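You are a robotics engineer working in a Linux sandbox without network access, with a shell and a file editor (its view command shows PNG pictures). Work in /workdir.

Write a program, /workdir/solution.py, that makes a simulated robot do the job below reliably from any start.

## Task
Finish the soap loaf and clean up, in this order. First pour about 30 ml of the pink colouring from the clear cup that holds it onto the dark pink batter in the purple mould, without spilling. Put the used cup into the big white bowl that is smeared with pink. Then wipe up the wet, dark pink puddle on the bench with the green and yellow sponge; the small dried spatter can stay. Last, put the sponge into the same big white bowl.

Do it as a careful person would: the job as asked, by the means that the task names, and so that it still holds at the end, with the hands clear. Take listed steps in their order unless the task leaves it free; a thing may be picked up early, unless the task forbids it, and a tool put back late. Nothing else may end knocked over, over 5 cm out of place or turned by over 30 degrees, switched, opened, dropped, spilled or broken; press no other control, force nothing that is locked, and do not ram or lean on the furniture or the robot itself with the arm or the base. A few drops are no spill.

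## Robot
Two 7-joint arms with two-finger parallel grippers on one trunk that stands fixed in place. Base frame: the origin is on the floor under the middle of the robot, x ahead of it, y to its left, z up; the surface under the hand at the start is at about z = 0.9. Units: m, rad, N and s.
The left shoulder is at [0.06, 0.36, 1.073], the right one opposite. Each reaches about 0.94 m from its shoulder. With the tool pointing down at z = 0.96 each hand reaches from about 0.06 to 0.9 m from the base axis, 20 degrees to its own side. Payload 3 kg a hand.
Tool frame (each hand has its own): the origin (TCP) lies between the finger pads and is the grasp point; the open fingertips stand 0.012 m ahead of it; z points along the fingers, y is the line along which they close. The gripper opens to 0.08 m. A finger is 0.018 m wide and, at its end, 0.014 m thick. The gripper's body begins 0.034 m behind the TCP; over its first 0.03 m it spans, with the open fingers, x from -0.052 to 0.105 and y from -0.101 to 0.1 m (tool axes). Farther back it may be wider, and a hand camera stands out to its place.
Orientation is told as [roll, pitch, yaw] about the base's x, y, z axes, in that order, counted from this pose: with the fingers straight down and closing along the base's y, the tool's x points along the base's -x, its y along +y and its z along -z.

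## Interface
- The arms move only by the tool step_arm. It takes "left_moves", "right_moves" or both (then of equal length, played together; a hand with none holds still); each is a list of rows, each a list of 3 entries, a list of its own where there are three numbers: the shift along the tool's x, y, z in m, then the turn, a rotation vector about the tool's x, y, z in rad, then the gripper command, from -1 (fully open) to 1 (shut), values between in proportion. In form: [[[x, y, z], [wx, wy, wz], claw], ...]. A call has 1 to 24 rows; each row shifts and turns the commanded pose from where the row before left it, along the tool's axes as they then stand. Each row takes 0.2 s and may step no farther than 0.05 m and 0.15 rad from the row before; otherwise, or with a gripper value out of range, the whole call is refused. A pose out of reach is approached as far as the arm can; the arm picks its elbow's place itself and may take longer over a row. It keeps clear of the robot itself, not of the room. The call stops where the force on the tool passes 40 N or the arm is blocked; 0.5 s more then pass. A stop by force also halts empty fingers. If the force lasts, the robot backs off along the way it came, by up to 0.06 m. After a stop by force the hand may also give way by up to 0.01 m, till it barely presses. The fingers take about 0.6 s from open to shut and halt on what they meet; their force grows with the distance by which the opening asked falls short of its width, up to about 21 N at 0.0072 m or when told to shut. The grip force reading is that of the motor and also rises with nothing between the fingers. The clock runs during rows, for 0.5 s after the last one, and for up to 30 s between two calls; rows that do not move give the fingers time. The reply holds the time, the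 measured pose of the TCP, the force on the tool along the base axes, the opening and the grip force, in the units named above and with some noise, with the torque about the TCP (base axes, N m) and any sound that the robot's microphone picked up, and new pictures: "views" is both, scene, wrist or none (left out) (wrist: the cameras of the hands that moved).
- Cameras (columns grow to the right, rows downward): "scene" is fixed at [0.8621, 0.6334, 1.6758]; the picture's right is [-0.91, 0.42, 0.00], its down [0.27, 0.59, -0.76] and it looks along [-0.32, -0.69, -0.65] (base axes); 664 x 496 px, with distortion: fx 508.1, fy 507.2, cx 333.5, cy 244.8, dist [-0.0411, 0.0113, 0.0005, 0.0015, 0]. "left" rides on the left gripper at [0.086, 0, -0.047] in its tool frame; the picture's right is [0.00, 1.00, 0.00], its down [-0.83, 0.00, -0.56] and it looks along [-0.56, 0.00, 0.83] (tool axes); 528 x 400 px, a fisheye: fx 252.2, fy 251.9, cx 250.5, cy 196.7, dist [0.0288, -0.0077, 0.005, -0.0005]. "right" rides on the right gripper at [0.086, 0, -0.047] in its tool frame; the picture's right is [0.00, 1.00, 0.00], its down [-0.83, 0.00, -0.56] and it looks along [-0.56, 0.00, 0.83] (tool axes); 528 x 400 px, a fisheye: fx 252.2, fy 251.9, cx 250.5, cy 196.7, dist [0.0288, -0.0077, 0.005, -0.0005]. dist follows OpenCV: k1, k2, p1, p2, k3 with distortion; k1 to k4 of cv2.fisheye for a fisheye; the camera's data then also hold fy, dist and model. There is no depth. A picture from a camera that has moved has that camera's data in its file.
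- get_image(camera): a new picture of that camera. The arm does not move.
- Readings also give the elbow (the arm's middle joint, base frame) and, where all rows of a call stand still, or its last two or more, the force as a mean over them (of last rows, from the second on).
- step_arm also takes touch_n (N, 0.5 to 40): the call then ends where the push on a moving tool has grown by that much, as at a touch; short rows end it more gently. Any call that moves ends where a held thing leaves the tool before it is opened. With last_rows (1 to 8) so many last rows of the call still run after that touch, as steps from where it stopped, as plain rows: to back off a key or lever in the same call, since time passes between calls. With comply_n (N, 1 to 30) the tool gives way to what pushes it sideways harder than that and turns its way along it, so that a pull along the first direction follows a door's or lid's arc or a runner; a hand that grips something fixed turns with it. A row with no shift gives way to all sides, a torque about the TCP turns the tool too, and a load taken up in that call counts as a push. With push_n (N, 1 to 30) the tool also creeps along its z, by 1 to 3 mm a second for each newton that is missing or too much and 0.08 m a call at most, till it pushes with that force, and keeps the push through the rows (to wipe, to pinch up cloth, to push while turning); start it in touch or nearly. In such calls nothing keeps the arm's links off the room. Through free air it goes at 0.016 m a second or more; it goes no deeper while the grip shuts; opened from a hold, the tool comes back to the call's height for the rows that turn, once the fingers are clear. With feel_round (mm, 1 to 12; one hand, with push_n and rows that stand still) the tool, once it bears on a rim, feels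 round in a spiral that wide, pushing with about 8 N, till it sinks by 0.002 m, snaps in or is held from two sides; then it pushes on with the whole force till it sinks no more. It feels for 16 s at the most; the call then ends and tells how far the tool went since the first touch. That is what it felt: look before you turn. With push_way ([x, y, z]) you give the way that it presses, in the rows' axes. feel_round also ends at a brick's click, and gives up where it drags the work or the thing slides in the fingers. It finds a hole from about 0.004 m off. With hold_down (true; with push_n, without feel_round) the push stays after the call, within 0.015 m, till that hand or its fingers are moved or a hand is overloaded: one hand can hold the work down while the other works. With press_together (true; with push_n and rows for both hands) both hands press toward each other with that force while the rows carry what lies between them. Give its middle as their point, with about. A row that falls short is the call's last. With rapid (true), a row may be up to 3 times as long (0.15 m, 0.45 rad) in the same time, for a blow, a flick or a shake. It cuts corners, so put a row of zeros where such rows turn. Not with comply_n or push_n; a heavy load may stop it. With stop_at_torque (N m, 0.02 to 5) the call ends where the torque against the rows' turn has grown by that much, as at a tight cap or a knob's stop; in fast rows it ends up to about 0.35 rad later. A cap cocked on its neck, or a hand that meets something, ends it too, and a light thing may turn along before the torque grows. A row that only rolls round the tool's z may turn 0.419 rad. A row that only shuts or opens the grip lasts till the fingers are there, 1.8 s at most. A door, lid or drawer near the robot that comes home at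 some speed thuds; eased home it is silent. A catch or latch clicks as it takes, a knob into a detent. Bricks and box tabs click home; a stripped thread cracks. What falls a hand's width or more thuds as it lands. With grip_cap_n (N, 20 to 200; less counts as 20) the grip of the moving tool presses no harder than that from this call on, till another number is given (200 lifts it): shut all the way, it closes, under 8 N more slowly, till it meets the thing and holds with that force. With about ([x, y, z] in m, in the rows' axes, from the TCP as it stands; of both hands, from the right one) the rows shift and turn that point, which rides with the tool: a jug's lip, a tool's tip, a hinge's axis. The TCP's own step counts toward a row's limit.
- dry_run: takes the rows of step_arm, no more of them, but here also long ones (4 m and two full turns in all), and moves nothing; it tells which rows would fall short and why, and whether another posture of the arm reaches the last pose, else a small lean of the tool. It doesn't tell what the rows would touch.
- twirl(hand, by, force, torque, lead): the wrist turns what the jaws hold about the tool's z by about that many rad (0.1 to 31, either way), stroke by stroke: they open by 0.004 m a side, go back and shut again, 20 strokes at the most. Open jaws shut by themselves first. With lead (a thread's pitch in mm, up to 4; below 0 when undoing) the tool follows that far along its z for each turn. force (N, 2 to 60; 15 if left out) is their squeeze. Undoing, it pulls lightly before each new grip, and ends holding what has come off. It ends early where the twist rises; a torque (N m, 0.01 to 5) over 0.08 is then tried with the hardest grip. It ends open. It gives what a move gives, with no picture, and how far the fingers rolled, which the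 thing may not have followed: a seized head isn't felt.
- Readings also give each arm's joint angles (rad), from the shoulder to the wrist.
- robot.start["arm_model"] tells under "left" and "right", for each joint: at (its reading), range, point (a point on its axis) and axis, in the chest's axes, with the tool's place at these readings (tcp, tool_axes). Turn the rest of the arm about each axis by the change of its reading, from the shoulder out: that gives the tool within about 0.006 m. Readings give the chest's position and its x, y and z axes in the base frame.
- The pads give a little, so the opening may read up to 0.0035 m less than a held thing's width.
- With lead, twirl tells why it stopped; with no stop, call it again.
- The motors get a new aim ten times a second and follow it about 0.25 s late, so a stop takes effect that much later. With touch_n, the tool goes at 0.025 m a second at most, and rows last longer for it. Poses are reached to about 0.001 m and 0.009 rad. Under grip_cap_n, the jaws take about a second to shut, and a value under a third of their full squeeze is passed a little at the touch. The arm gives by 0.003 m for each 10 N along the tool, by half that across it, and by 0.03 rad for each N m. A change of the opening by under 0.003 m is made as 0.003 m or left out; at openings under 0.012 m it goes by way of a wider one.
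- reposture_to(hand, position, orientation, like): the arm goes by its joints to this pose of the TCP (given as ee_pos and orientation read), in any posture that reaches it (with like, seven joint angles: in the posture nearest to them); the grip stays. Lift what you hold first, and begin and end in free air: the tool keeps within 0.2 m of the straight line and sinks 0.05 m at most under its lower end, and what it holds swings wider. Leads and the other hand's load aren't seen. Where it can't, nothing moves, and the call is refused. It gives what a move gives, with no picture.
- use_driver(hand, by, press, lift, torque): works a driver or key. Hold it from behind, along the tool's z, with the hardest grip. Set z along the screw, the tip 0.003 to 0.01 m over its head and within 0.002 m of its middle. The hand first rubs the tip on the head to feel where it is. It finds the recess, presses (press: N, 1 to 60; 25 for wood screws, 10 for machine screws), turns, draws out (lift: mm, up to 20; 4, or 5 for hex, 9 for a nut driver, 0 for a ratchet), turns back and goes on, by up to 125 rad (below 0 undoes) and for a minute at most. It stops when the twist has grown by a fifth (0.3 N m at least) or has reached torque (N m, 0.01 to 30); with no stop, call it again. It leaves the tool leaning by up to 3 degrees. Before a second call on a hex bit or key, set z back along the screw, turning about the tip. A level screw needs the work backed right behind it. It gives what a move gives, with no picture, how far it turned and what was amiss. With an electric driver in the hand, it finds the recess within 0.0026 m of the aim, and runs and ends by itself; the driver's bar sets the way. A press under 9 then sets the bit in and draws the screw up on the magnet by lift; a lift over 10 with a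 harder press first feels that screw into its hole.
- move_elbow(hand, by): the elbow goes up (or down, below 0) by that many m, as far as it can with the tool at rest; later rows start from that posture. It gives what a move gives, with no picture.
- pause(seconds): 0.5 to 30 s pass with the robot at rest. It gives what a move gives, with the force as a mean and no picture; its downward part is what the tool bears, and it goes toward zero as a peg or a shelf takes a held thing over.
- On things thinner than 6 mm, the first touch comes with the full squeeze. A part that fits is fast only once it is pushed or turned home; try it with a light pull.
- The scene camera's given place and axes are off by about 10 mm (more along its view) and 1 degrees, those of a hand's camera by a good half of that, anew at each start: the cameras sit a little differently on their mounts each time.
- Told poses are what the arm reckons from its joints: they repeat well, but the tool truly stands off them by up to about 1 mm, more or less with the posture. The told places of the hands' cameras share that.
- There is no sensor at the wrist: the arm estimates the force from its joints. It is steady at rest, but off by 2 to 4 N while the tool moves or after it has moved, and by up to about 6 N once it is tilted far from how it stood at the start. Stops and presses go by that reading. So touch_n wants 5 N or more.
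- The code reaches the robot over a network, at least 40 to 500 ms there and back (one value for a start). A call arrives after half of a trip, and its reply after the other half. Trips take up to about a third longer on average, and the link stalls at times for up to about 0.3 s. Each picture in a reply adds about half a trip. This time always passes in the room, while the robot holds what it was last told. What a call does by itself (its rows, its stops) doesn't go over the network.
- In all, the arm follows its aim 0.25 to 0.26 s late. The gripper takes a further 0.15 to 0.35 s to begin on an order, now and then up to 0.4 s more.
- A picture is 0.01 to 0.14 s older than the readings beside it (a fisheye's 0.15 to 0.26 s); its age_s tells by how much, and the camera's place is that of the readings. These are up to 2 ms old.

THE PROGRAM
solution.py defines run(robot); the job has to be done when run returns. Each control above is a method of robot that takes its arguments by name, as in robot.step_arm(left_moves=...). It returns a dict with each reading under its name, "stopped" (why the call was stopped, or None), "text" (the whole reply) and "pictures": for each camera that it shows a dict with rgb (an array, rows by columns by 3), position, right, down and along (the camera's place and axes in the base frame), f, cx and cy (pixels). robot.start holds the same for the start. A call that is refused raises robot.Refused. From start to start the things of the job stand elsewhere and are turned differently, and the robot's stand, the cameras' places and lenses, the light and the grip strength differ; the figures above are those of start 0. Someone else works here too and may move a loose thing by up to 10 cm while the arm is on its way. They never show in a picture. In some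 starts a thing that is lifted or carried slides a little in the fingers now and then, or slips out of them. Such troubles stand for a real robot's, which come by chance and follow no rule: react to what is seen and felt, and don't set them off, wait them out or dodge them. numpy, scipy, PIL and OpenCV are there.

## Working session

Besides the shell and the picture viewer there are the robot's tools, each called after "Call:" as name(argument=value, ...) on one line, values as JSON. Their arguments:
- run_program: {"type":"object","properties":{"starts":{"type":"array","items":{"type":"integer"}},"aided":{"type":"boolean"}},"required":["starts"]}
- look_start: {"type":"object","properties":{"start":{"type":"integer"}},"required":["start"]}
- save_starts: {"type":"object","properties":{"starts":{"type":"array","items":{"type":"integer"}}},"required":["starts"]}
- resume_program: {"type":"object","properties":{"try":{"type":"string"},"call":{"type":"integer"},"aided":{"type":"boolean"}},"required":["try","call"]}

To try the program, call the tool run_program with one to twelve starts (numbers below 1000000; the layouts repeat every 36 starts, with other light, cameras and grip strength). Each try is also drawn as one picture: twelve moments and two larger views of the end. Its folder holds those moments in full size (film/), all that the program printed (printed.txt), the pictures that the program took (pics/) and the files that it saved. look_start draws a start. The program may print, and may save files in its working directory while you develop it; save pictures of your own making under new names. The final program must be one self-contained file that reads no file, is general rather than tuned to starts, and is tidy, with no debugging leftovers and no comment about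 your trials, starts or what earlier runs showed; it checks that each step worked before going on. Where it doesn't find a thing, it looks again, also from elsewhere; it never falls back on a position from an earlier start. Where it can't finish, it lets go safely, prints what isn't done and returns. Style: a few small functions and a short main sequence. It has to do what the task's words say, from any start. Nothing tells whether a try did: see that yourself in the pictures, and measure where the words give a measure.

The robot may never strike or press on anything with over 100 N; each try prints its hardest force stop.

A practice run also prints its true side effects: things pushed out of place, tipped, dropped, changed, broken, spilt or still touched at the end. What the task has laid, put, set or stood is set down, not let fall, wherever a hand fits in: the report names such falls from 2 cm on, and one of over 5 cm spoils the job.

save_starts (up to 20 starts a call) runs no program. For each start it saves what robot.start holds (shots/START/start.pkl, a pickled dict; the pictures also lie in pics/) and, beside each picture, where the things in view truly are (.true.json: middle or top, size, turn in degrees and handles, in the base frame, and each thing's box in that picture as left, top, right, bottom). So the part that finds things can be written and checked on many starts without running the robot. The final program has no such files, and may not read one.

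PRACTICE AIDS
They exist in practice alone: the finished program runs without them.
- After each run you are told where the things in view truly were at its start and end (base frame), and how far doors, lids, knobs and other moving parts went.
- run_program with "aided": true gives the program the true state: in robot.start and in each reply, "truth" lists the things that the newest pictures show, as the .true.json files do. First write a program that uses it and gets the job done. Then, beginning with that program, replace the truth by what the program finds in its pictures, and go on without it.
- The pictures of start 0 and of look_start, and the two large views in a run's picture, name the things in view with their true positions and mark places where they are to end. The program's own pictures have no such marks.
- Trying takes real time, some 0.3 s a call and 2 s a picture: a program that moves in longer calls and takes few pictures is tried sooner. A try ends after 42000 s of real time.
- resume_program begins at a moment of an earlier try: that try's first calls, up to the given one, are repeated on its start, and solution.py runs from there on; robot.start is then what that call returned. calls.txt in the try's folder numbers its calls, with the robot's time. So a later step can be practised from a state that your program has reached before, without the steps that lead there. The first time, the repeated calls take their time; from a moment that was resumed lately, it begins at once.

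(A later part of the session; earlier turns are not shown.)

View /workdir/dev/a.png

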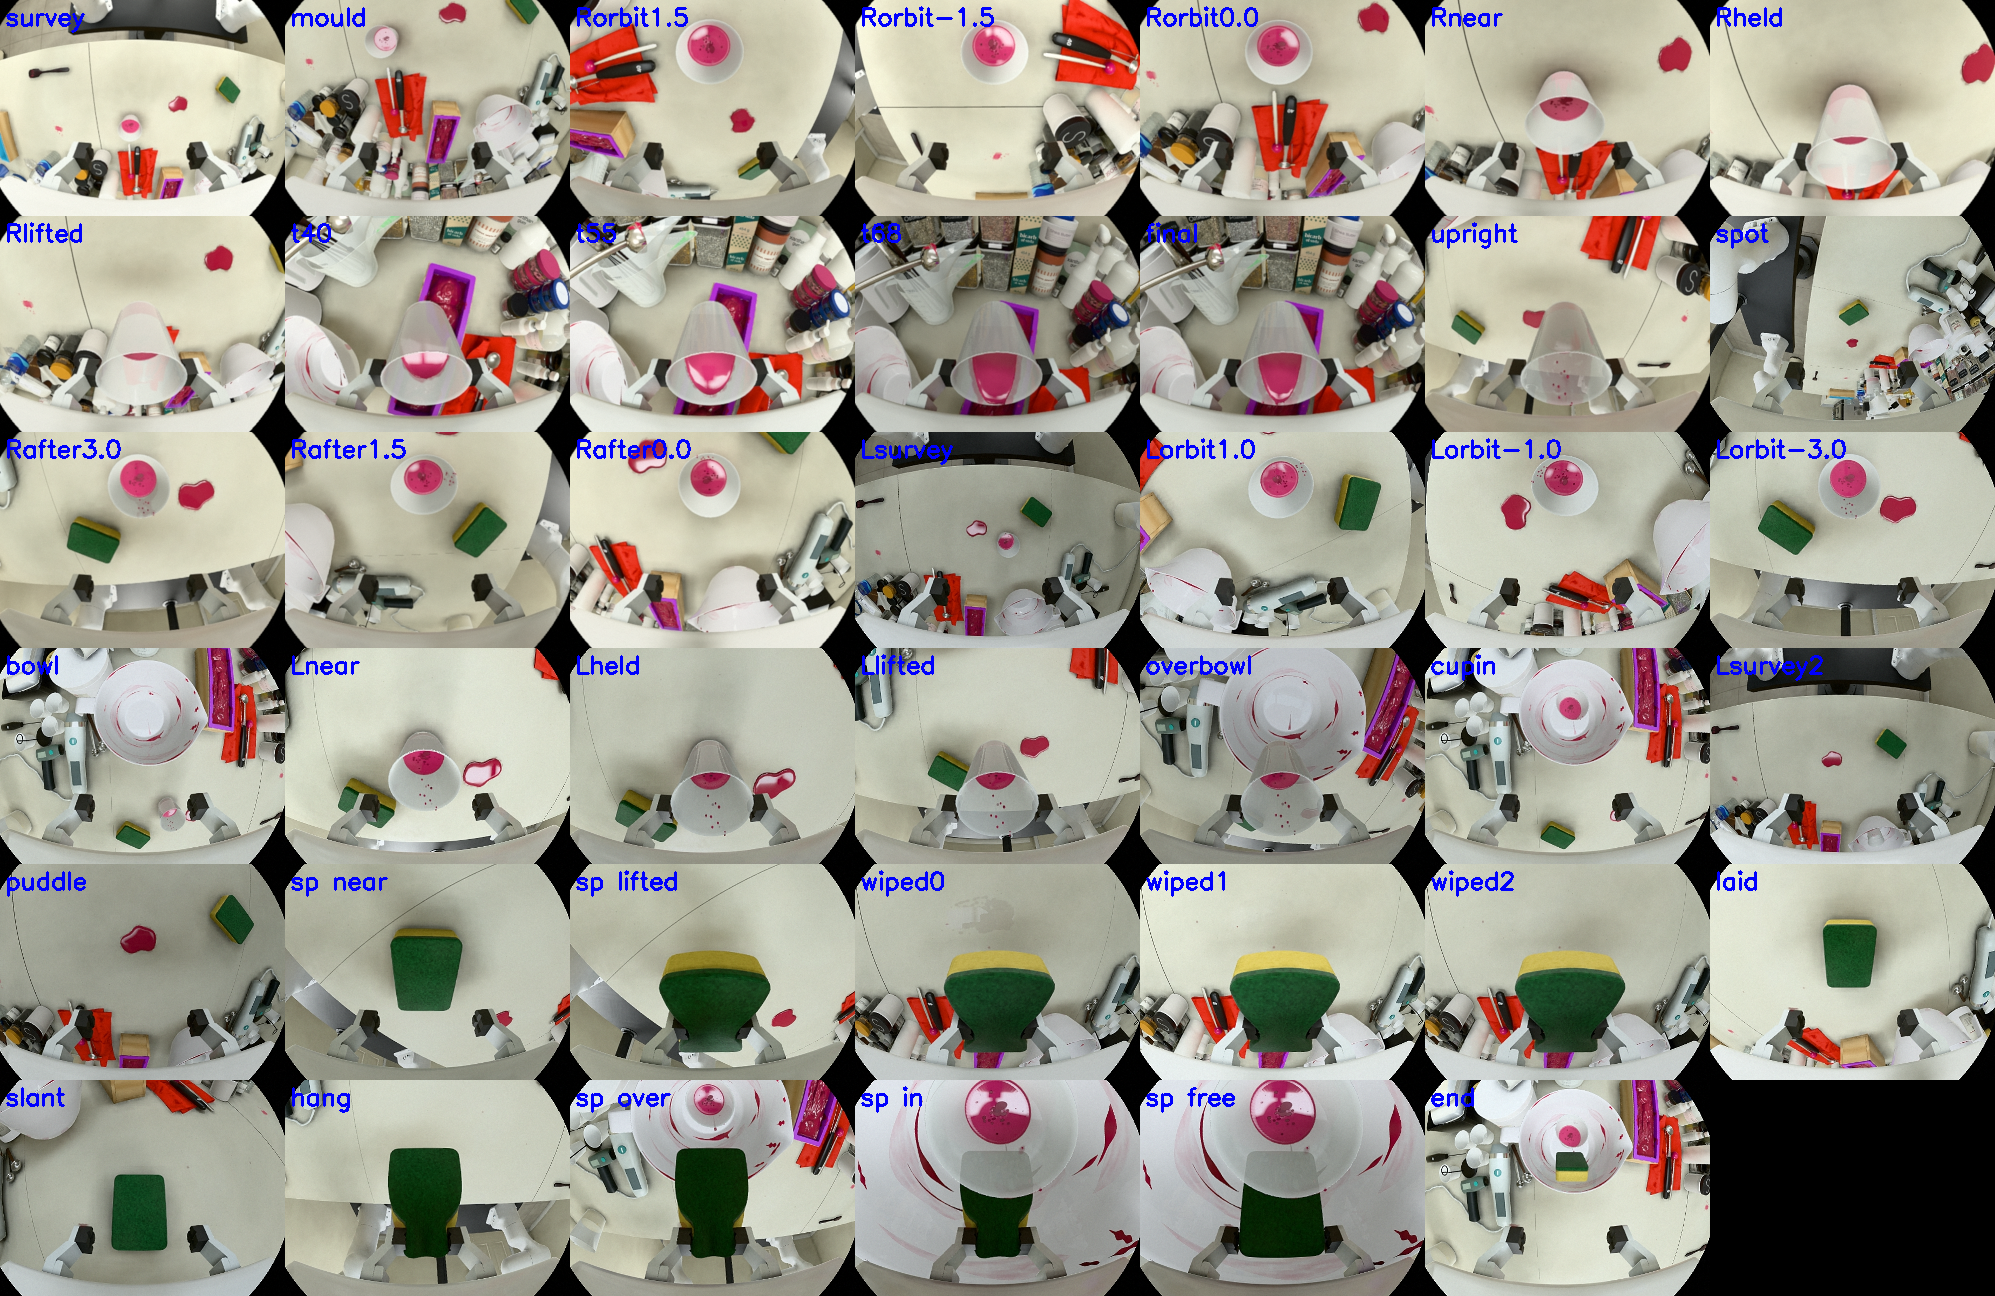

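```bash
cd /workdir; ls -l --time-style=full-iso runs/009_start23/pics/*.png | awk '{print $7,$9}' | sed 's/\.[0-9]* runs.*pics\// /' | tr '\n' ' '; echo; ls -ld --time-style=full-iso runs/* runs/*/solution.py runs/*/film.png | awk '{print $7,$9}' | cut -c1-8,19-
```

```text
00:00:00 000_left.png 00:00:00 000_right.png 00:00:00 000_scene.png 00:00:00 003_right.png 00:00:00 006_right.png 00:00:00 008_right.png 00:00:00 012_right.png 00:00:00 015_right.png 00:00:00 018_right.png 00:00:00 022_right.png 00:00:00 025_right.png 00:00:00 032_right.png 00:00:00 036_right.png 00:00:00 040_right.png 00:00:00 043_right.png 00:00:00 048_right.png 00:00:00 049_left.png 00:00:00 058_right.png 00:00:00 061_right.png 00:00:00 063_right.png 00:00:00 069_left.png 00:00:00 071_left.png 00:00:00 074_left.png 00:00:00 076_left.png 00:00:00 080_left.png 00:00:00 085_left.png 00:00:00 088_left.png 00:00:00 091_left.png 00:00:00 093_left.png 00:00:00 103_left.png 00:00:00 107_left.png 00:00:00 109_left.png 00:00:00 113_left.png 00:00:00 117_left.png 00:00:00 126_left.png 00:00:00 134_left.png 00:00:00 143_left.png 00:00:00 148_left.png 00:00:00 153_left.png 00:00:00 159_left.png 00:00:00 161_left.png 00:00:00 166_left.png 00:00:00 168_left.png 00:00:00 171_left.png 
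14:40:37 runs/003_start3
00:00:00 runs/003_start3/film.png
14:40:05 runs/003_start3/solution.py
14:44:24 runs/004_start3
00:00:00 runs/004_start3/film.png
14:42:27 runs/004_start3/solution.py
14:50:32 runs/005_start3
00:00:00 runs/005_start3/film.png
14:45:15 runs/005_start3/solution.py
14:50:50 runs/005_start4
00:00:00 runs/005_start4/film.png
14:45:15 runs/005_start4/solution.py
18:01:53 runs/006_start11
00:00:00 runs/006_start11/film.png
17:59:39 runs/006_start11/solution.py
18:09:46 runs/007_start11
00:00:00 runs/007_start11/film.png
18:02:45 runs/007_start11/solution.py
18:23:23 runs/008_start11
00:00:00 runs/008_start11/film.png
18:12:46 runs/008_start11/solution.py
19:13:59 runs/009_start23
00:00:00 runs/009_start23/film.png
18:36:35 runs/009_start23/solution.py
```

```bash
cd /workdir; ls; ls runs dev; cat dev/base.py; cat dev/e6.py; nproc; free -g
```

```text
dev
pics
runs
shots
solution.py
start0
dev:
a.png
b.png
base.py
build.sh
e1.py
e2.py
e3.py
e4.py
e5.py
e6.py
lib.py
m1.png
m2.png
m3.png
mont.py
ortho.py
sheet.py
summ.py

runs:
003_start3
004_start3
005_start3
005_start4
006_start11
007_start11
008_start11
009_start23
import numpy as np, cv2, pickle
from scipy.spatial.transform import Rotation as Rot
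BENCH=0.9
UP=np.array([0.,0.,1.])
def turn(v): return Rot.from_rotvec(v).as_matrix()
def frame(yaw=0.,tilt=0.): return turn([0,0,yaw])@turn([0,tilt,0])@np.diag([-1.,1.,-1.])
def heading(a): return np.array([np.cos(a),np.sin(a),0.])
def at(xy,z): return np.array([xy[0],xy[1],z])
class Trouble(Exception): pass
class Slipped(Trouble): pass
class Arm:
    def __init__(s,robot,hand):
        s.robot,s.hand=robot,hand; s.side=1 if hand=='left' else -1
        s.reading=robot.start; s.p,s.R=s.measured(); s.claw=-1.
    def read(s,name): return s.reading[f'{s.hand}_{name}']
    def measured(s): return np.array(s.read('ee_pos')),Rot.from_euler('xyz',s.read('orientation')).as_matrix()@frame()
    def yaw(s,R):
        mid=-1.2*s.side
        return (np.arctan2(-R[0,1],R[1,1])-mid+np.pi)%(2*np.pi)-np.pi+mid
    def follow(s,poses,**opt):
        for i in range(0,len(poses),24):
            rows=[]
            for p,R in poses[i:i+24]:
                rows.append([(s.R.T@(p-s.p)).tolist(),Rot.from_matrix(s.R.T@R).as_rotvec().tolist(),s.claw]); s.p,s.R=p,R
            s.reading=s.robot.step_arm(**{s.hand+'_moves':rows},views='none',**opt)
            p,R=s.measured(); why=s.reading['stopped']
            if why or np.linalg.norm(p-s.p)>0.008:
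                print('   STOP',s.hand,why,np.round(p,4),np.round(s.p,4),s.read('finger_gap'),s.read('gripper_force'),s.reading['t'])
                s.p,s.R=p,R
                return why or 'fell short'
    def go(s,p,R=None,speed=0.18,spin=0.55,**opt):
        R=s.R if R is None else R; p=np.array(p,float)
        y0,y1=s.yaw(s.R),s.yaw(R); A=turn([0,0,-y0])@s.R; w=Rot.from_matrix(turn([0,0,-y1])@R@A.T).as_rotvec()
        n=int(max(np.linalg.norm(p-s.p)/speed,np.hypot(y1-y0,np.linalg.norm(w))/spin)/0.2)+1
        k=np.arange(1,n+1)/n
        return s.follow([(s.p+t*(p-s.p),turn([0,0,y0+t*(y1-y0)])@turn(t*w)@A) for t in k],**opt)
    def grip(s,gap):
        s.claw=float(1-gap/0.04)
        for _ in range(2):
            if not s.follow([(s.p,s.R)]*6): break
    def look(s):
        r=s.robot.get_image(camera=s.hand); pic=dict(r['pictures'][s.hand]); pic['tcp'],pic['R']=s.measured(); pic['truth']=r.get('truth'); pic['hand']=s.hand; pic['gap']=s.read('finger_gap')
        return pic
PICS=[]; KNOWN={}
def snap(A,tag,name=None):
    p=A.look(); p['tag']=tag; PICS.append(p)
    for t in p['truth']: KNOWN[t['name']]=t
    t=KNOWN.get(name)
    print(tag,A.reading['t'],t and (t['centre'],t.get('tilt'),np.round(p['R'].T@(np.array(t['centre'])-p['tcp']),4).tolist()),'gap',p['gap'],A.read('gripper_force'),'q',A.read('joint angles'))
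    return t and np.array(t['centre'])
def sponge_yaw():
    C=np.array(KNOWN['sponge']['corners'])[:,:2]; d=max([C[1]-C[0],C[2]-C[1]],key=np.linalg.norm); return np.arctan2(d[1],d[0])
CUP='colour cup'
def orbit(A,c,tag,yaws):
    for yaw in yaws:
        A.go(at(c,1.07)+0.055*heading(yaw),frame(yaw)); c=snap(A,f'{tag}{yaw:.1f}',CUP)
    return c
def take_cup(A,c,R,depth,tag):
    for k in range(4):
        for j in range(3):
            A.go(at(c,1.06),R); A.go(at(c,1.01),R); c2=snap(A,tag+'near',CUP)
            if np.linalg.norm(c2-c)<0.002: break
            c=c2; print('MOVED'); A.go(A.p+0.06*UP)
        A.go(at(c,0.978-depth),speed=0.04,touch_n=8); A.grip(0); snap(A,tag+'held',CUP)
        why=A.go(A.p+0.14*UP,speed=0.06)
        if not why: snap(A,tag+'lifted',CUP); return
        A.grip(0.08); A.go(at(A.p,1.1)); c=snap(A,tag+'slipped',CUP)
def run(robot):
    try: job(robot)
    finally: pickle.dump(PICS,open('e.pkl','wb'))
def job(robot):
    for t in robot.start['truth']: KNOWN[t['name']]=t
    L,R=Arm(robot,'left'),Arm(robot,'right')
    m=np.array(KNOWN['purple soap mould']['centre']); b=np.array(KNOWN['batter bowl']['centre'])+[-0.002,-0.017,0]
    L.go([0.35,0.42,1.25],frame(-1.3,-0.2))
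    R.go([0.47,-0.15,1.28],frame(0,0.4)); c=snap(R,'survey',CUP)
    R.go([0.62,-0.08,1.22],frame(0,0)); snap(R,'mould')
    c=orbit(R,c,'Rorbit',(1.5,-1.5,0))
    take_cup(R,c,frame(0),0.008,'R')
    R.go(at(m,1.13)-[0.3,0.03,0],frame(np.pi+0.2),speed=0.1)
    ax=heading(np.radians(-4))
    def pose(t):
        F=frame(np.pi+0.2,t); lip=at(m-0.048*ax,0.995+max(0.078*np.cos(t),0.04))
        return lip-F@[-0.036,0,-0.008],F
    p,F=pose(np.radians(40)); R.go(p+[-0.03,0,0.03],F,speed=0.08,spin=0.25); R.go(p,speed=0.05); snap(R,'t40',CUP)
    final=64+int(robot.start['left_ee_pos'][0]*1e4)%9
    for a,z in ((40,55),(55,final)):
        R.follow([pose(np.radians(t)) for t in np.linspace(a,z,2*(z-a)+1)[1:]]); snap(R,f't{z}',CUP)
    R.reading=robot.pause(seconds=4); snap(R,'final',CUP)
    R.follow([pose(np.radians(t)) for t in np.linspace(final,40,13)[1:]])
    R.go(p+[-0.03,0,0.03],speed=0.05); R.go(at(m,1.13)-[0.28,0.03,0],frame(np.pi+0.2),speed=0.08,spin=0.25); snap(R,'upright',CUP)
    snap(L,'spot'); sp=np.array(KNOWN['sponge']['centre']); pud=m+[-0.392,0.015,0]
    spot=max(([m[0]-dx,y] for dx in (0.35,0.4,0.45) for y in np.arange(-0.2,0.15,0.02)),key=lambda q:min(np.linalg.norm(q-sp[:2]),np.linalg.norm(q-pud[:2])+0.03,0.14)-0.1*abs(q[1]))
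    R.go(at(spot,1.1),speed=0.1); R.go(at(spot,0.99),speed=0.08); R.go(at(spot,0.962),speed=0.015,touch_n=5); R.grip(0.08); R.go(at(spot,1.07),speed=0.08)
    c=orbit(R,spot,'Rafter',(3.0,1.5,0))
    R.go(at(R.p,1.2)); R.go([0.35,-0.5,1.25],frame(0))
    L.go([0.5,0.05,1.28],frame(0,0.4)); c=snap(L,'Lsurvey',CUP)
    c=orbit(L,c,'Lorbit',(1.0,-1.0,-3.0))
    L.go(at(L.p,1.17)); L.go(at(b,1.17)-[0.1,-0.02,0],frame(np.pi,0.45)); snap(L,'bowl','batter bowl')
    L.go(at(c,1.15),frame(np.pi,0.14))
    take_cup(L,c,frame(np.pi,0.14),0.0,'L')
    L.go(at(b,1.12)-[0.05,-0.01,0],frame(np.pi+0.25,0.14),speed=0.1); snap(L,'overbowl',CUP)
    L.go(at(b,1.06),speed=0.06); L.go(at(b,1.025)+[0.021,0,0],speed=0.05); L.go(at(L.p,0.985),speed=0.015,touch_n=5); print('z',L.p[2]); L.grip(0.08)
    L.go(at(L.p,1.03),speed=0.05); L.go(at(b,1.12)-[0.06,-0.02,0],speed=0.1); L.go(at(b,1.17)-[0.1,-0.02,0],frame(np.pi,0.45)); snap(L,'cupin',CUP)
    L.go([0.45,0.05,1.28],frame(0,0.4)); s=snap(L,'Lsurvey2','sponge')
    L.go(at(pud,1.1)+[0.03,0,0],frame(0,0.2)); snap(L,'puddle')
    for k in range(3):
        for j in range(3):
            a=(sponge_yaw()+np.pi/2+0.6)%np.pi-np.pi/2-0.6
            L.go(at(s,1.06),frame(a)); L.go(at(s,0.985)); s2=snap(L,'sp near','sponge')
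            if np.linalg.norm(s2-s)<0.003: break
            s=s2; print('MOVED')
        L.go(at(s,0.926),speed=0.05,touch_n=8); L.grip(0.036)
        why=L.go(at(s,0.99),speed=0.08); snap(L,'sp lifted','sponge')
        if L.read('gripper_force')>3: break
        L.grip(0.08); L.go(at(s,1.1)); s=snap(L,'sp slipped','sponge')
    for k,(a,z) in enumerate(((0.08,-0.06),(-0.13,0.07),(0.13,-0.07))):
        L.go(at(pud,0.96)+[0,a,0],frame(0)); L.go(at(L.p,0.9225),speed=0.05); f=L.read('force')
        L.go(at(pud,0.9225)+[0,z,0],speed=0.025); print('F',f,L.read('force')); L.go(at(L.p,0.96),speed=0.05)
        L.go(at(pud,1.08)+[0.06,0,0],frame(0,0.1)); snap(L,f'wiped{k}','sponge')
    lay=np.array([m[0]-0.36,0.1])
    L.go(at(lay,0.99),frame(-0.5)); L.go(at(lay,0.926),speed=0.05); L.grip(0.08); L.go(at(lay,1.03)); s=snap(L,'laid','sponge')
    a=(sponge_yaw()+np.pi/2)%np.pi-np.pi/2; g=at(s,0.925)-0.036*heading(a); F=frame(np.pi+a,np.radians(55))
    L.go(at(g,1.05),frame(np.pi+a)); L.go(g+0.06*UP,F); snap(L,'slant','sponge'); L.go(g,speed=0.04,touch_n=6); L.grip(0.03)
    L.go(g+0.06*UP,speed=0.06); L.go(at(g,1.14),frame(np.pi,-0.1),speed=0.1); snap(L,'hang','sponge')
    L.go(at(b,1.135)-[0.055,0,0],speed=0.1); snap(L,'sp over','sponge')
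    L.go(at(b,1.06)-[0.055,0,0],speed=0.05); L.go(at(b,1.02)-[0.05,0,0],speed=0.04); L.go(at(b,0.99)-[0.045,0,0],speed=0.015,touch_n=5); print('z',L.p[2]); snap(L,'sp in','sponge'); print(KNOWN['sponge'])
    L.grip(0.07); snap(L,'sp free','sponge'); print(KNOWN['sponge']); L.go(at(L.p,1.08),speed=0.05); L.go(at(b,1.17)-[0.1,-0.02,0],frame(np.pi,0.45)); snap(L,'end','sponge'); print(KNOWN['sponge'],KNOWN[CUP],KNOWN['batter bowl'])
2
               total        used        free      shared  buff/cache   available
Mem:               3           0           3           0           0           3
Swap:              0           0           0
```

```bash
cd /workdir; cat dev/lib.py dev/ortho.py dev/sheet.py; cat runs/009_start23/printed.txt | cut -c1-220 | head -120
```

```text
import numpy as np, cv2, pickle
from scipy.spatial.transform import Rotation as Rot
R0 = np.diag([-1., 1., -1.])
def rot(ax, a):
    v = {'x':[1,0,0],'y':[0,1,0],'z':[0,0,1]}[ax] if isinstance(ax,str) else ax
    return Rot.from_rotvec(np.array(v,float)*a).as_matrix()
def frame(yaw=0., pitch=0., roll=0.):
    return rot('z',yaw)@rot('y',pitch)@rot('x',roll)@R0
def pose(r, h):
    return np.array(r[h+'_ee_pos']), Rot.from_euler('xyz', r[h+'_orientation']).as_matrix()@R0
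def project(pic, P):
    P=np.asarray(P,float); d=P-pic['position']
    x,y,z=d@pic['right'],d@pic['down'],d@pic['along']; k=pic['dist']
    if pic['model']=='fisheye':
        r=np.hypot(x,y)+1e-12; t=np.arctan2(r,z); s=t*(1+k[0]*t**2+k[1]*t**4+k[2]*t**6+k[3]*t**8)/r
        u,v=x*s,y*s
    else:
        x,y=x/z,y/z; r2=x*x+y*y; s=1+k[0]*r2+k[1]*r2**2
        u=x*s+2*k[2]*x*y+k[3]*(r2+2*x*x); v=y*s+k[2]*(r2+2*y*y)+2*k[3]*x*y
    return np.stack([pic['f']*u+pic['cx'],pic['fy']*v+pic['cy']],-1)
def rays(pic, uv):
    uv=np.asarray(uv,float); a=(uv[...,0]-pic['cx'])/pic['f']; b=(uv[...,1]-pic['cy'])/pic['fy']; k=pic['dist']
    if pic['model']=='fisheye':
        td=np.hypot(a,b)+1e-12; t=td.copy()
        for _ in range(8): t=td/(1+k[0]*t**2+k[1]*t**4+k[2]*t**6+k[3]*t**8)
        c=np.stack([a/td*np.sin(t),b/td*np.sin(t),np.cos(t)],-1)
    else:
        x,y=a,b
        for _ in range(8):
            r2=x*x+y*y; s=1+k[0]*r2+k[1]*r2**2
            x,y=(a-2*k[2]*x*y-k[3]*(r2+2*x*x))/s,(b-k[2]*(r2+2*y*y)-2*k[3]*x*y)/s
        c=np.stack([x,y,np.ones_like(x)],-1)
    d=c@np.array([pic['right'],pic['down'],pic['along']])
    return d/np.linalg.norm(d,axis=-1,keepdims=True)
def onplane(pic, uv, z):
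    d=rays(pic,uv); t=(z-pic['position'][2])/d[...,2]
    return pic['position']+d*t[...,None]
class Arm:
    def __init__(s, robot, hand):
        s.robot=robot; s.h=hand; s.last=robot.start; s.p,s.R=pose(robot.start,hand); s.claw=-1. if robot.start[hand+'_finger_gap']>0.078 else 1.
    def rows(s, way, step=0.04, turn=0.12):
        out=[]; p,R=s.p,s.R
        for p1,R1 in way:
            p1=np.array(p1,float); w=Rot.from_matrix(R.T@R1).as_rotvec()
            n=int(max(1,np.ceil(np.linalg.norm(p1-p)/step),np.ceil(np.linalg.norm(w)/turn)))
            d=(p1-p)/n
            for i in range(n):
                out.append([list(map(float,R.T@d)),list(map(float,w/n)),float(s.claw)])
                R=R@Rot.from_rotvec(w/n).as_matrix()
            p,R=p1,R1
        return out
    def send(s, rows, **kw):
        views=kw.pop('views','none')
        for i in range(0,len(rows),24):
            r=s.robot.step_arm(**{s.h+'_moves':rows[i:i+24]},views=views if i+24>=len(rows) else 'none',**kw)
            s.last=r
            for d,w,_ in rows[i:i+24]:
                s.p=s.p+s.R@np.array(d); s.R=s.R@Rot.from_rotvec(w).as_matrix()
            s.mp,s.mR=pose(r,s.h)
            if r['stopped'] or 'measured one' in r['text'] or np.linalg.norm(s.mp-s.p)>0.01:
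                print('STOPPED',r['stopped'],[l for l in r['text'].split('\n') if not l.startswith(('left','right','chest','t:'))]); s.p,s.R=s.mp,s.mR; break
        return r
    def go(s,p=None,R=None,step=0.04,turn=0.12,**kw):
        p=s.p if p is None else np.array(p,float); R=s.R if R is None else R
        r=s.send(s.rows([(p,R)],step,turn),**kw)
        a=np.linalg.norm(Rot.from_matrix(s.mR.T@R).as_rotvec())
        print(s.h,'go',np.round(p,4),'err mm',np.round((s.mp-p)*1e3,1),'ang %.4f'%a,'F',r[s.h+'_force'],'gap',r[s.h+'_finger_gap'],'t',r['t'])
        return r
    def grip(s,claw,n=1,**kw):
        s.claw=claw
        r=s.send([[[0,0,0],[0,0,0],claw]]*n,**kw)
        print(s.h,'grip',claw,'gap',r[s.h+'_finger_gap'],'force',r[s.h+'_gripper_force'],r[s.h+'_force'])
        return r
    def pic(s):
        r=s.robot.get_image(camera=s.h); pic=r['pictures'][s.h]; pic['tcp'],pic['R']=pose(s.last,s.h); pic['gap']=s.last[s.h+'_finger_gap']; pic['truth']=r.get('truth'); return pic
    def camera_at(s,c,target,yaw=0.):
        """tool pose that puts the camera at c, looking at target"""
        c=np.array(c,float); a=np.array(target,float)-c; a/=np.linalg.norm(a)
        y=np.array([-np.sin(yaw),np.cos(yaw),0]); y-=a*(a@y); y/=np.linalg.norm(y)
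        dn=np.cross(a,y)
        B=np.array([[0,1,0],[-0.828,0,-0.561],[-0.561,0,0.828]])
        R=Rot.from_matrix(np.array([y,dn,a]).T@B).as_matrix()
        return c-R@np.array([0.086,0,-0.047]),R
def truth(r,name):
    T=r.get('truth')
    if isinstance(T,dict): T=T.get('things',T)
    for t in T:
        if t['name']==name: return t
def lean(az,t,flip=True):
    """fingers point toward azimuth az, t from vertical; flip: camera on the far (upper) side"""
    return rot('z',az)@rot('y',-t)@frame(np.pi if flip else 0)
class Log:
    def __init__(s,robot): s.pics=[]; s.robot=robot
    def __call__(s,A,tag,name='colour cup'):
        if A is None:
            r=s.robot.get_image(camera='scene'); p=r['pictures']['scene']; p['truth']=r.get('truth')
        else: p=A.pic()
        p['tag']=tag; s.pics.append(p); t=truth(p,name) if p['truth'] else None
        print('  ',tag,t,'in tool',np.round(p['R'].T@(np.array(t['centre'])-p['tcp']),4) if t and A else None,'q',A and A.last[A.h+'_joint angles'])
        pickle.dump(s.pics,open('e.pkl','wb'))
        return t
import sys; sys.path.insert(0,'dev')
from lib import *
def ortho(pic,c,z,half,res):
    n=int(2*half/res); g=(np.arange(n)-n/2+.5)*res
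    X,Y=np.meshgrid(c[0]-g,c[1]-g,indexing='ij')
    uv=project(pic,np.stack([X,Y,np.full_like(X,z)],-1)).astype(np.float32)
    return cv2.remap(pic['rgb'],uv[...,0],uv[...,1],cv2.INTER_CUBIC)
def grid(im,res,step=0.01):
    im=im.copy(); n=im.shape[0]
    for k in range(1,20):
        cv2.circle(im,(n//2,n//2),int(round(k*step/res)),(0,160,0) if k%5 else (0,0,255),1)
    return im
if __name__=='__main__':
    P=pickle.load(open('runs/003_start3/e1.pkl','rb'))
    def st(im):
        return np.clip((im.astype(float)-170)*3,0,255).astype(np.uint8)
    ims=[grid(st(ortho(P[i],[0.795,0.122],z,0.125,0.0004)),0.0004) for i in (5,6) for z in (0.907,0.92,1.025)]
    cv2.imwrite('dev/a.png',np.vstack([np.hstack(ims[:3]),np.hstack(ims[3:])])[:,:,::-1])
    P2=pickle.load(open('runs/005_start3/e.pkl','rb'))
    ims=[cv2.resize(P[0]['rgb'][270:400,30:500],None,fx=4,fy=4,interpolation=cv2.INTER_CUBIC),cv2.resize(P2[1]['rgb'][270:400,30:500],None,fx=4,fy=4,interpolation=cv2.INTER_CUBIC)]
    cv2.imwrite('dev/b.png',np.vstack(ims)[:,:,::-1])
import sys,pickle,cv2,numpy as np
P=pickle.load(open(sys.argv[1],'rb')); n=int(sys.argv[2]); sc=float(sys.argv[3])
if len(sys.argv)>4: P=[P[int(i)] for i in sys.argv[4:]]
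ims=[]
for p in P:
    im=cv2.resize(p['rgb'][:,:,::-1],None,fx=sc,fy=sc,interpolation=cv2.INTER_CUBIC)
    cv2.putText(im,p.get('tag',''),(5,25),0,0.8,(255,0,0),2); ims.append(im)
H=max(i.shape[0] for i in ims);W=max(i.shape[1] for i in ims)
ims=[cv2.copyMakeBorder(i,0,H-i.shape[0],0,W-i.shape[1],0) for i in ims]
while len(ims)%n: ims.append(ims[0]*0)
cv2.imwrite('dev/a.png',np.vstack([np.hstack(ims[i:i+n]) for i in range(0,len(ims),n)]))
survey 4.6 ([0.567, -0.172, 0.939], 0, [-0.2227, -0.0229, 0.2763]) gap 0.0799 0.0 q [0.232, -0.026, 0.159, 1.524, 0.169, 2.011, 0.433]
mould 6.7 None gap 0.0799 0.2 q [0.298, 0.234, 0.195, 1.384, -0.042, 1.532, 0.494]
Rorbit1.5 10.6 ([0.567, -0.172, 0.939], 0, [0.0554, 0.0002, 0.1307]) gap 0.0799 0.0 q [0.197, 0.056, 0.25, 2.005, -0.01, 1.08, -1.052]
Rorbit-1.5 18.0 ([0.567, -0.172, 0.939], 0, [0.0553, 0.0001, 0.1308]) gap 0.0799 0.0 q [0.096, -0.054, 0.159, 2.136, 0.007, 1.063, 1.752]
Rorbit0.0 21.8 ([0.567, -0.172, 0.939], 0, [0.0547, -0.0006, 0.1318]) gap 0.0799 0.0 q [0.12, 0.14, 0.213, 1.895, -0.035, 1.114, 0.347]
Rnear 24.4 ([0.567, -0.172, 0.939], 0, [-0.0006, 0.0003, 0.0716]) gap 0.0799 0.1 q [0.133, 0.051, 0.225, 2.173, -0.016, 0.925, 0.368]
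Rheld 29.4 ([0.567, -0.172, 0.939], 0, [-0.0005, 0.0001, 0.0306]) gap 0.0634 35.8 q [0.134, 0.11, 0.223, 2.213, -0.033, 0.824, 0.382]
Rlifted 32.9 ([0.566, -0.172, 1.08], 0, [0.0002, 0.0001, 0.0302]) gap 0.0634 36.0 q [0.131, -0.049, 0.22, 2.023, 0.01, 1.171, 0.349]
t40 46.7 ([0.894, -0.002, 1.046], 40, [-0.0002, -0.0016, 0.0305]) gap 0.0634 36.0 q [0.302, 0.916, 0.222, 0.937, -0.485, 0.654, -2.676]
t55 54.4 ([0.894, -0.002, 1.046], 55, [-0.0002, -0.0011, 0.0303]) gap 0.0634 35.5 q [0.387, 0.827, -0.01, 1.196, -0.696, 0.22, -2.347]
t68 61.4 ([0.892, -0.002, 1.054], 68, [0.0013, -0.0011, 0.0308]) gap 0.0634 35.8 q [0.717, 0.911, -0.616, 1.229, -0.874, -0.117, -1.794]
final 66.4 ([0.892, -0.002, 1.054], 68, [0.0007, -0.0012, 0.0305]) gap 0.0634 35.4 q [0.712, 0.909, -0.611, 1.227, -0.874, -0.115, -1.798]
upright 75.3 ([0.612, -0.047, 1.099], 0, [-0.0001, -0.0001, 0.0305]) gap 0.0634 35.7 q [0.12, 0.264, 0.452, 1.6, -0.115, 1.307, -2.752]
spot 3.1 None gap 0.0799 0.0 q [0.211, -0.88, -0.332, 2.332, -0.059, 1.607, -1.316]
   STOP right stopped in row 10 (right hand): the force on the tool changed by as much as was asked; the commanded pose now lies on the row's line, as far along as the tool got [0.5416 0.1007 0.97  ] [0.542 0.1   0.962] 
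Rafter3.0 89.4 ([0.54, 0.1, 0.939], 0, [0.0519, -0.0004, 0.1313]) gap 0.0799 0.0 q [0.365, 0.293, 0.524, 1.728, -0.166, 1.161, -2.066]
Rafter1.5 93.3 ([0.54, 0.1, 0.939], 0, [0.0543, -0.0003, 0.1309]) gap 0.0799 0.1 q [0.592, 0.529, 0.304, 1.349, -0.159, 1.286, -0.602]
Rafter0.0 97.2 ([0.54, 0.1, 0.939], 0, [0.0539, 0.0003, 0.1317]) gap 0.0799 0.1 q [0.658, 0.508, 0.07, 1.356, -0.033, 1.279, 0.73]
Lsurvey 107.2 ([0.54, 0.1, 0.939], 0, [-0.1692, 0.0497, 0.2994]) gap 0.0799 0.0 q [0.211, 0.253, 0.393, 1.185, 0.141, 2.047, 0.653]
Lorbit1.0 110.3 ([0.54, 0.1, 0.939], 0, [0.0546, 0.0009, 0.1319]) gap 0.0799 0.1 q [0.115, 0.017, 0.283, 2.051, -0.003, 1.072, 1.4]
Lorbit-1.0 115.1 ([0.54, 0.1, 0.939], 0, [0.0566, -0.0005, 0.1313]) gap 0.0799 0.0 q [0.152, 0.152, 0.41, 1.892, -0.068, 1.105, -0.417]
Lorbit-3.0 120.0 ([0.54, 0.1, 0.939], 0, [0.0551, -0.0009, 0.1318]) gap 0.0799 0.0 q [0.155, -0.141, 0.393, 2.222, 0.066, 1.052, -2.492]
bowl 124.2 ([0.797, 0.189, 0.962], 0, [0.0005, 0.0025, 0.2325]) gap 0.0799 0.2 q [0.044, 0.063, 0.239, 1.88, -0.192, 0.771, -2.752]
Lnear 129.1 ([0.54, 0.1, 0.939], 0, [-0.0103, -0.0005, 0.0708]) gap 0.0799 0.0 q [0.168, 0.012, 0.344, 2.257, -0.112, 0.752, -2.552]
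Lheld 133.5 ([0.54, 0.099, 0.939], 0, [-0.0059, 0.0003, 0.0393]) gap 0.0616 40.5 q [0.168, 0.065, 0.342, 2.285, -0.141, 0.675, -2.527]
Llifted 137.0 ([0.54, 0.1, 1.08], 0, [-0.0052, 0.0004, 0.0387]) gap 0.0616 40.5 q [0.173, -0.113, 0.33, 2.101, -0.033, 1.025, -2.62]
overbowl 140.4 ([0.745, 0.182, 1.081], 0, [-0.0053, -0.0003, 0.0404]) gap 0.0616 40.5 q [0.042, 0.429, 0.293, 1.398, -0.206, 1.216, -2.529]
   STOP left stopped in row 14 (left hand): the force on the tool changed by as much as was asked; the commanded pose now lies on the row's line, as far along as the tool got [0.8162 0.1718 0.991 ] [0.816 0.172 0.985] 0.
z 0.991
cupin 155.8 ([0.816, 0.171, 0.943], 0, [0.0105, 0.0202, 0.2573]) gap 0.0799 0.1 q [-0.045, 0.063, 0.333, 1.887, -0.204, 0.768, -2.742]
Lsurvey2 163.4 ([0.439, 0.202, 0.916], None, [-0.1343, 0.1527, 0.3386]) gap 0.0799 0.0 q [0.267, 0.077, 0.323, 1.41, 0.215, 1.986, 0.656]
puddle 165.6 None gap 0.0799 0.0 q [0.323, 0.236, 0.333, 1.677, 0.044, 1.405, 0.649]
sp near 172.1 ([0.439, 0.202, 0.916], None, [0.0016, 0.0002, 0.0688]) gap 0.0799 0.2 q [0.339, -0.29, 0.065, 2.628, 0.019, 0.805, -1.772]
sp lifted 179.7 ([0.439, 0.201, 0.977], None, [0.0006, 0.0002, 0.0128]) gap 0.0382 7.3 q [0.34, -0.298, 0.061, 2.621, 0.019, 0.819, -1.772]
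F [-1.4, -0.2, 4.2] [0.3, 5.0, 3.7]
wiped0 197.0 ([0.557, -0.002, 1.066], None, [0.0011, 0.0003, 0.0137]) gap 0.0382 7.4 q [0.344, 0.265, 0.3, 1.695, -0.021, 1.278, 0.642]
F [0.0, 1.1, 4.4] [0.0, -3.5, 3.2]
wiped1 213.6 ([0.556, -0.002, 1.066], None, [0.0016, 0.0004, 0.014]) gap 0.0378 6.8 q [0.319, 0.264, 0.33, 1.7, -0.031, 1.272, 0.654]
F [0.4, 1.3, 3.4] [-0.9, 2.7, 3.8]
wiped2 230.3 ([0.556, -0.003, 1.067], None, [0.0012, 0.0002, 0.0132]) gap 0.0378 7.1 q [0.332, 0.264, 0.314, 1.698, -0.024, 1.272, 0.651]
laid 238.4 ([0.53, 0.1, 0.916], None, [0.0006, 0.0001, 0.1143]) gap 0.0799 0.0 q [0.215, 0.016, 0.293, 2.161, -0.009, 0.969, 0.016]
slant 251.2 ([0.53, 0.1, 0.916], None, [-0.0356, -0.0001, 0.0697]) gap 0.0799 0.1 q [1.824, -0.752, -1.468, 2.595, -2.407, 0.522, -1.356]
hang 262.1 ([0.504, 0.117, 1.101], None, [0.0104, -0.0012, 0.0386]) gap 0.0317 6.1 q [1.953, -0.538, -1.23, 1.997, -0.44, 1.44, -2.264]
sp over 265.7 ([0.746, 0.172, 1.096], None, [0.0104, 0.0004, 0.039]) gap 0.0317 6.6 q [2.848, -0.876, -2.002, 0.953, -0.726, 1.766, -2.581]
z 0.99
sp in 273.1 ([0.753, 0.172, 0.952], None, [0.009, -0.0004, 0.0389]) gap 0.0317 6.8 q [2.738, -0.977, -2.037, 1.251, -0.796, 1.473, -2.51]
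{'name': 'sponge', 'centre': [0.753, 0.172, 0.952], 'corners': [[0.784, 0.142, 0.917], [0.784, 0.202, 0.917], [0.727, 0.196, 0.987], [0.719, 0.155, 0.987]], 'top_z': 1.001}
sp free 275.8 ([0.754, 0.172, 0.952], None, [0.0099, -0.0004, 0.0387]) gap 0.0698 0.1 q [2.737, -0.976, -2.035, 1.253, -0.798, 1.471, -2.508]
{'name': 'sponge', 'centre': [0.754, 0.172, 0.952], 'corners': [[0.784, 0.142, 0.917], [0.784, 0.202, 0.917], [0.723, 0.202, 0.988], [0.723, 0.142, 0.988]], 'top_z': 1.001}
end 280.8 ([0.754, 0.172, 0.953], None, [-0.0407, 0.0186, 0.2222]) gap 0.0698 0.0 q [2.094, -0.476, -1.6, 1.834, -0.805, 0.97, -2.391]
{'name': 'sponge', 'centre': [0.754, 0.172, 0.953], 'corners': [[0.784, 0.142, 0.917], [0.784, 0.202, 0.917], [0.723, 0.202, 0.988], [0.723, 0.142, 0.988]], 'top_z': 1.001} {'name': 'colour cup', 'centre': [0.826, 0.171,
```

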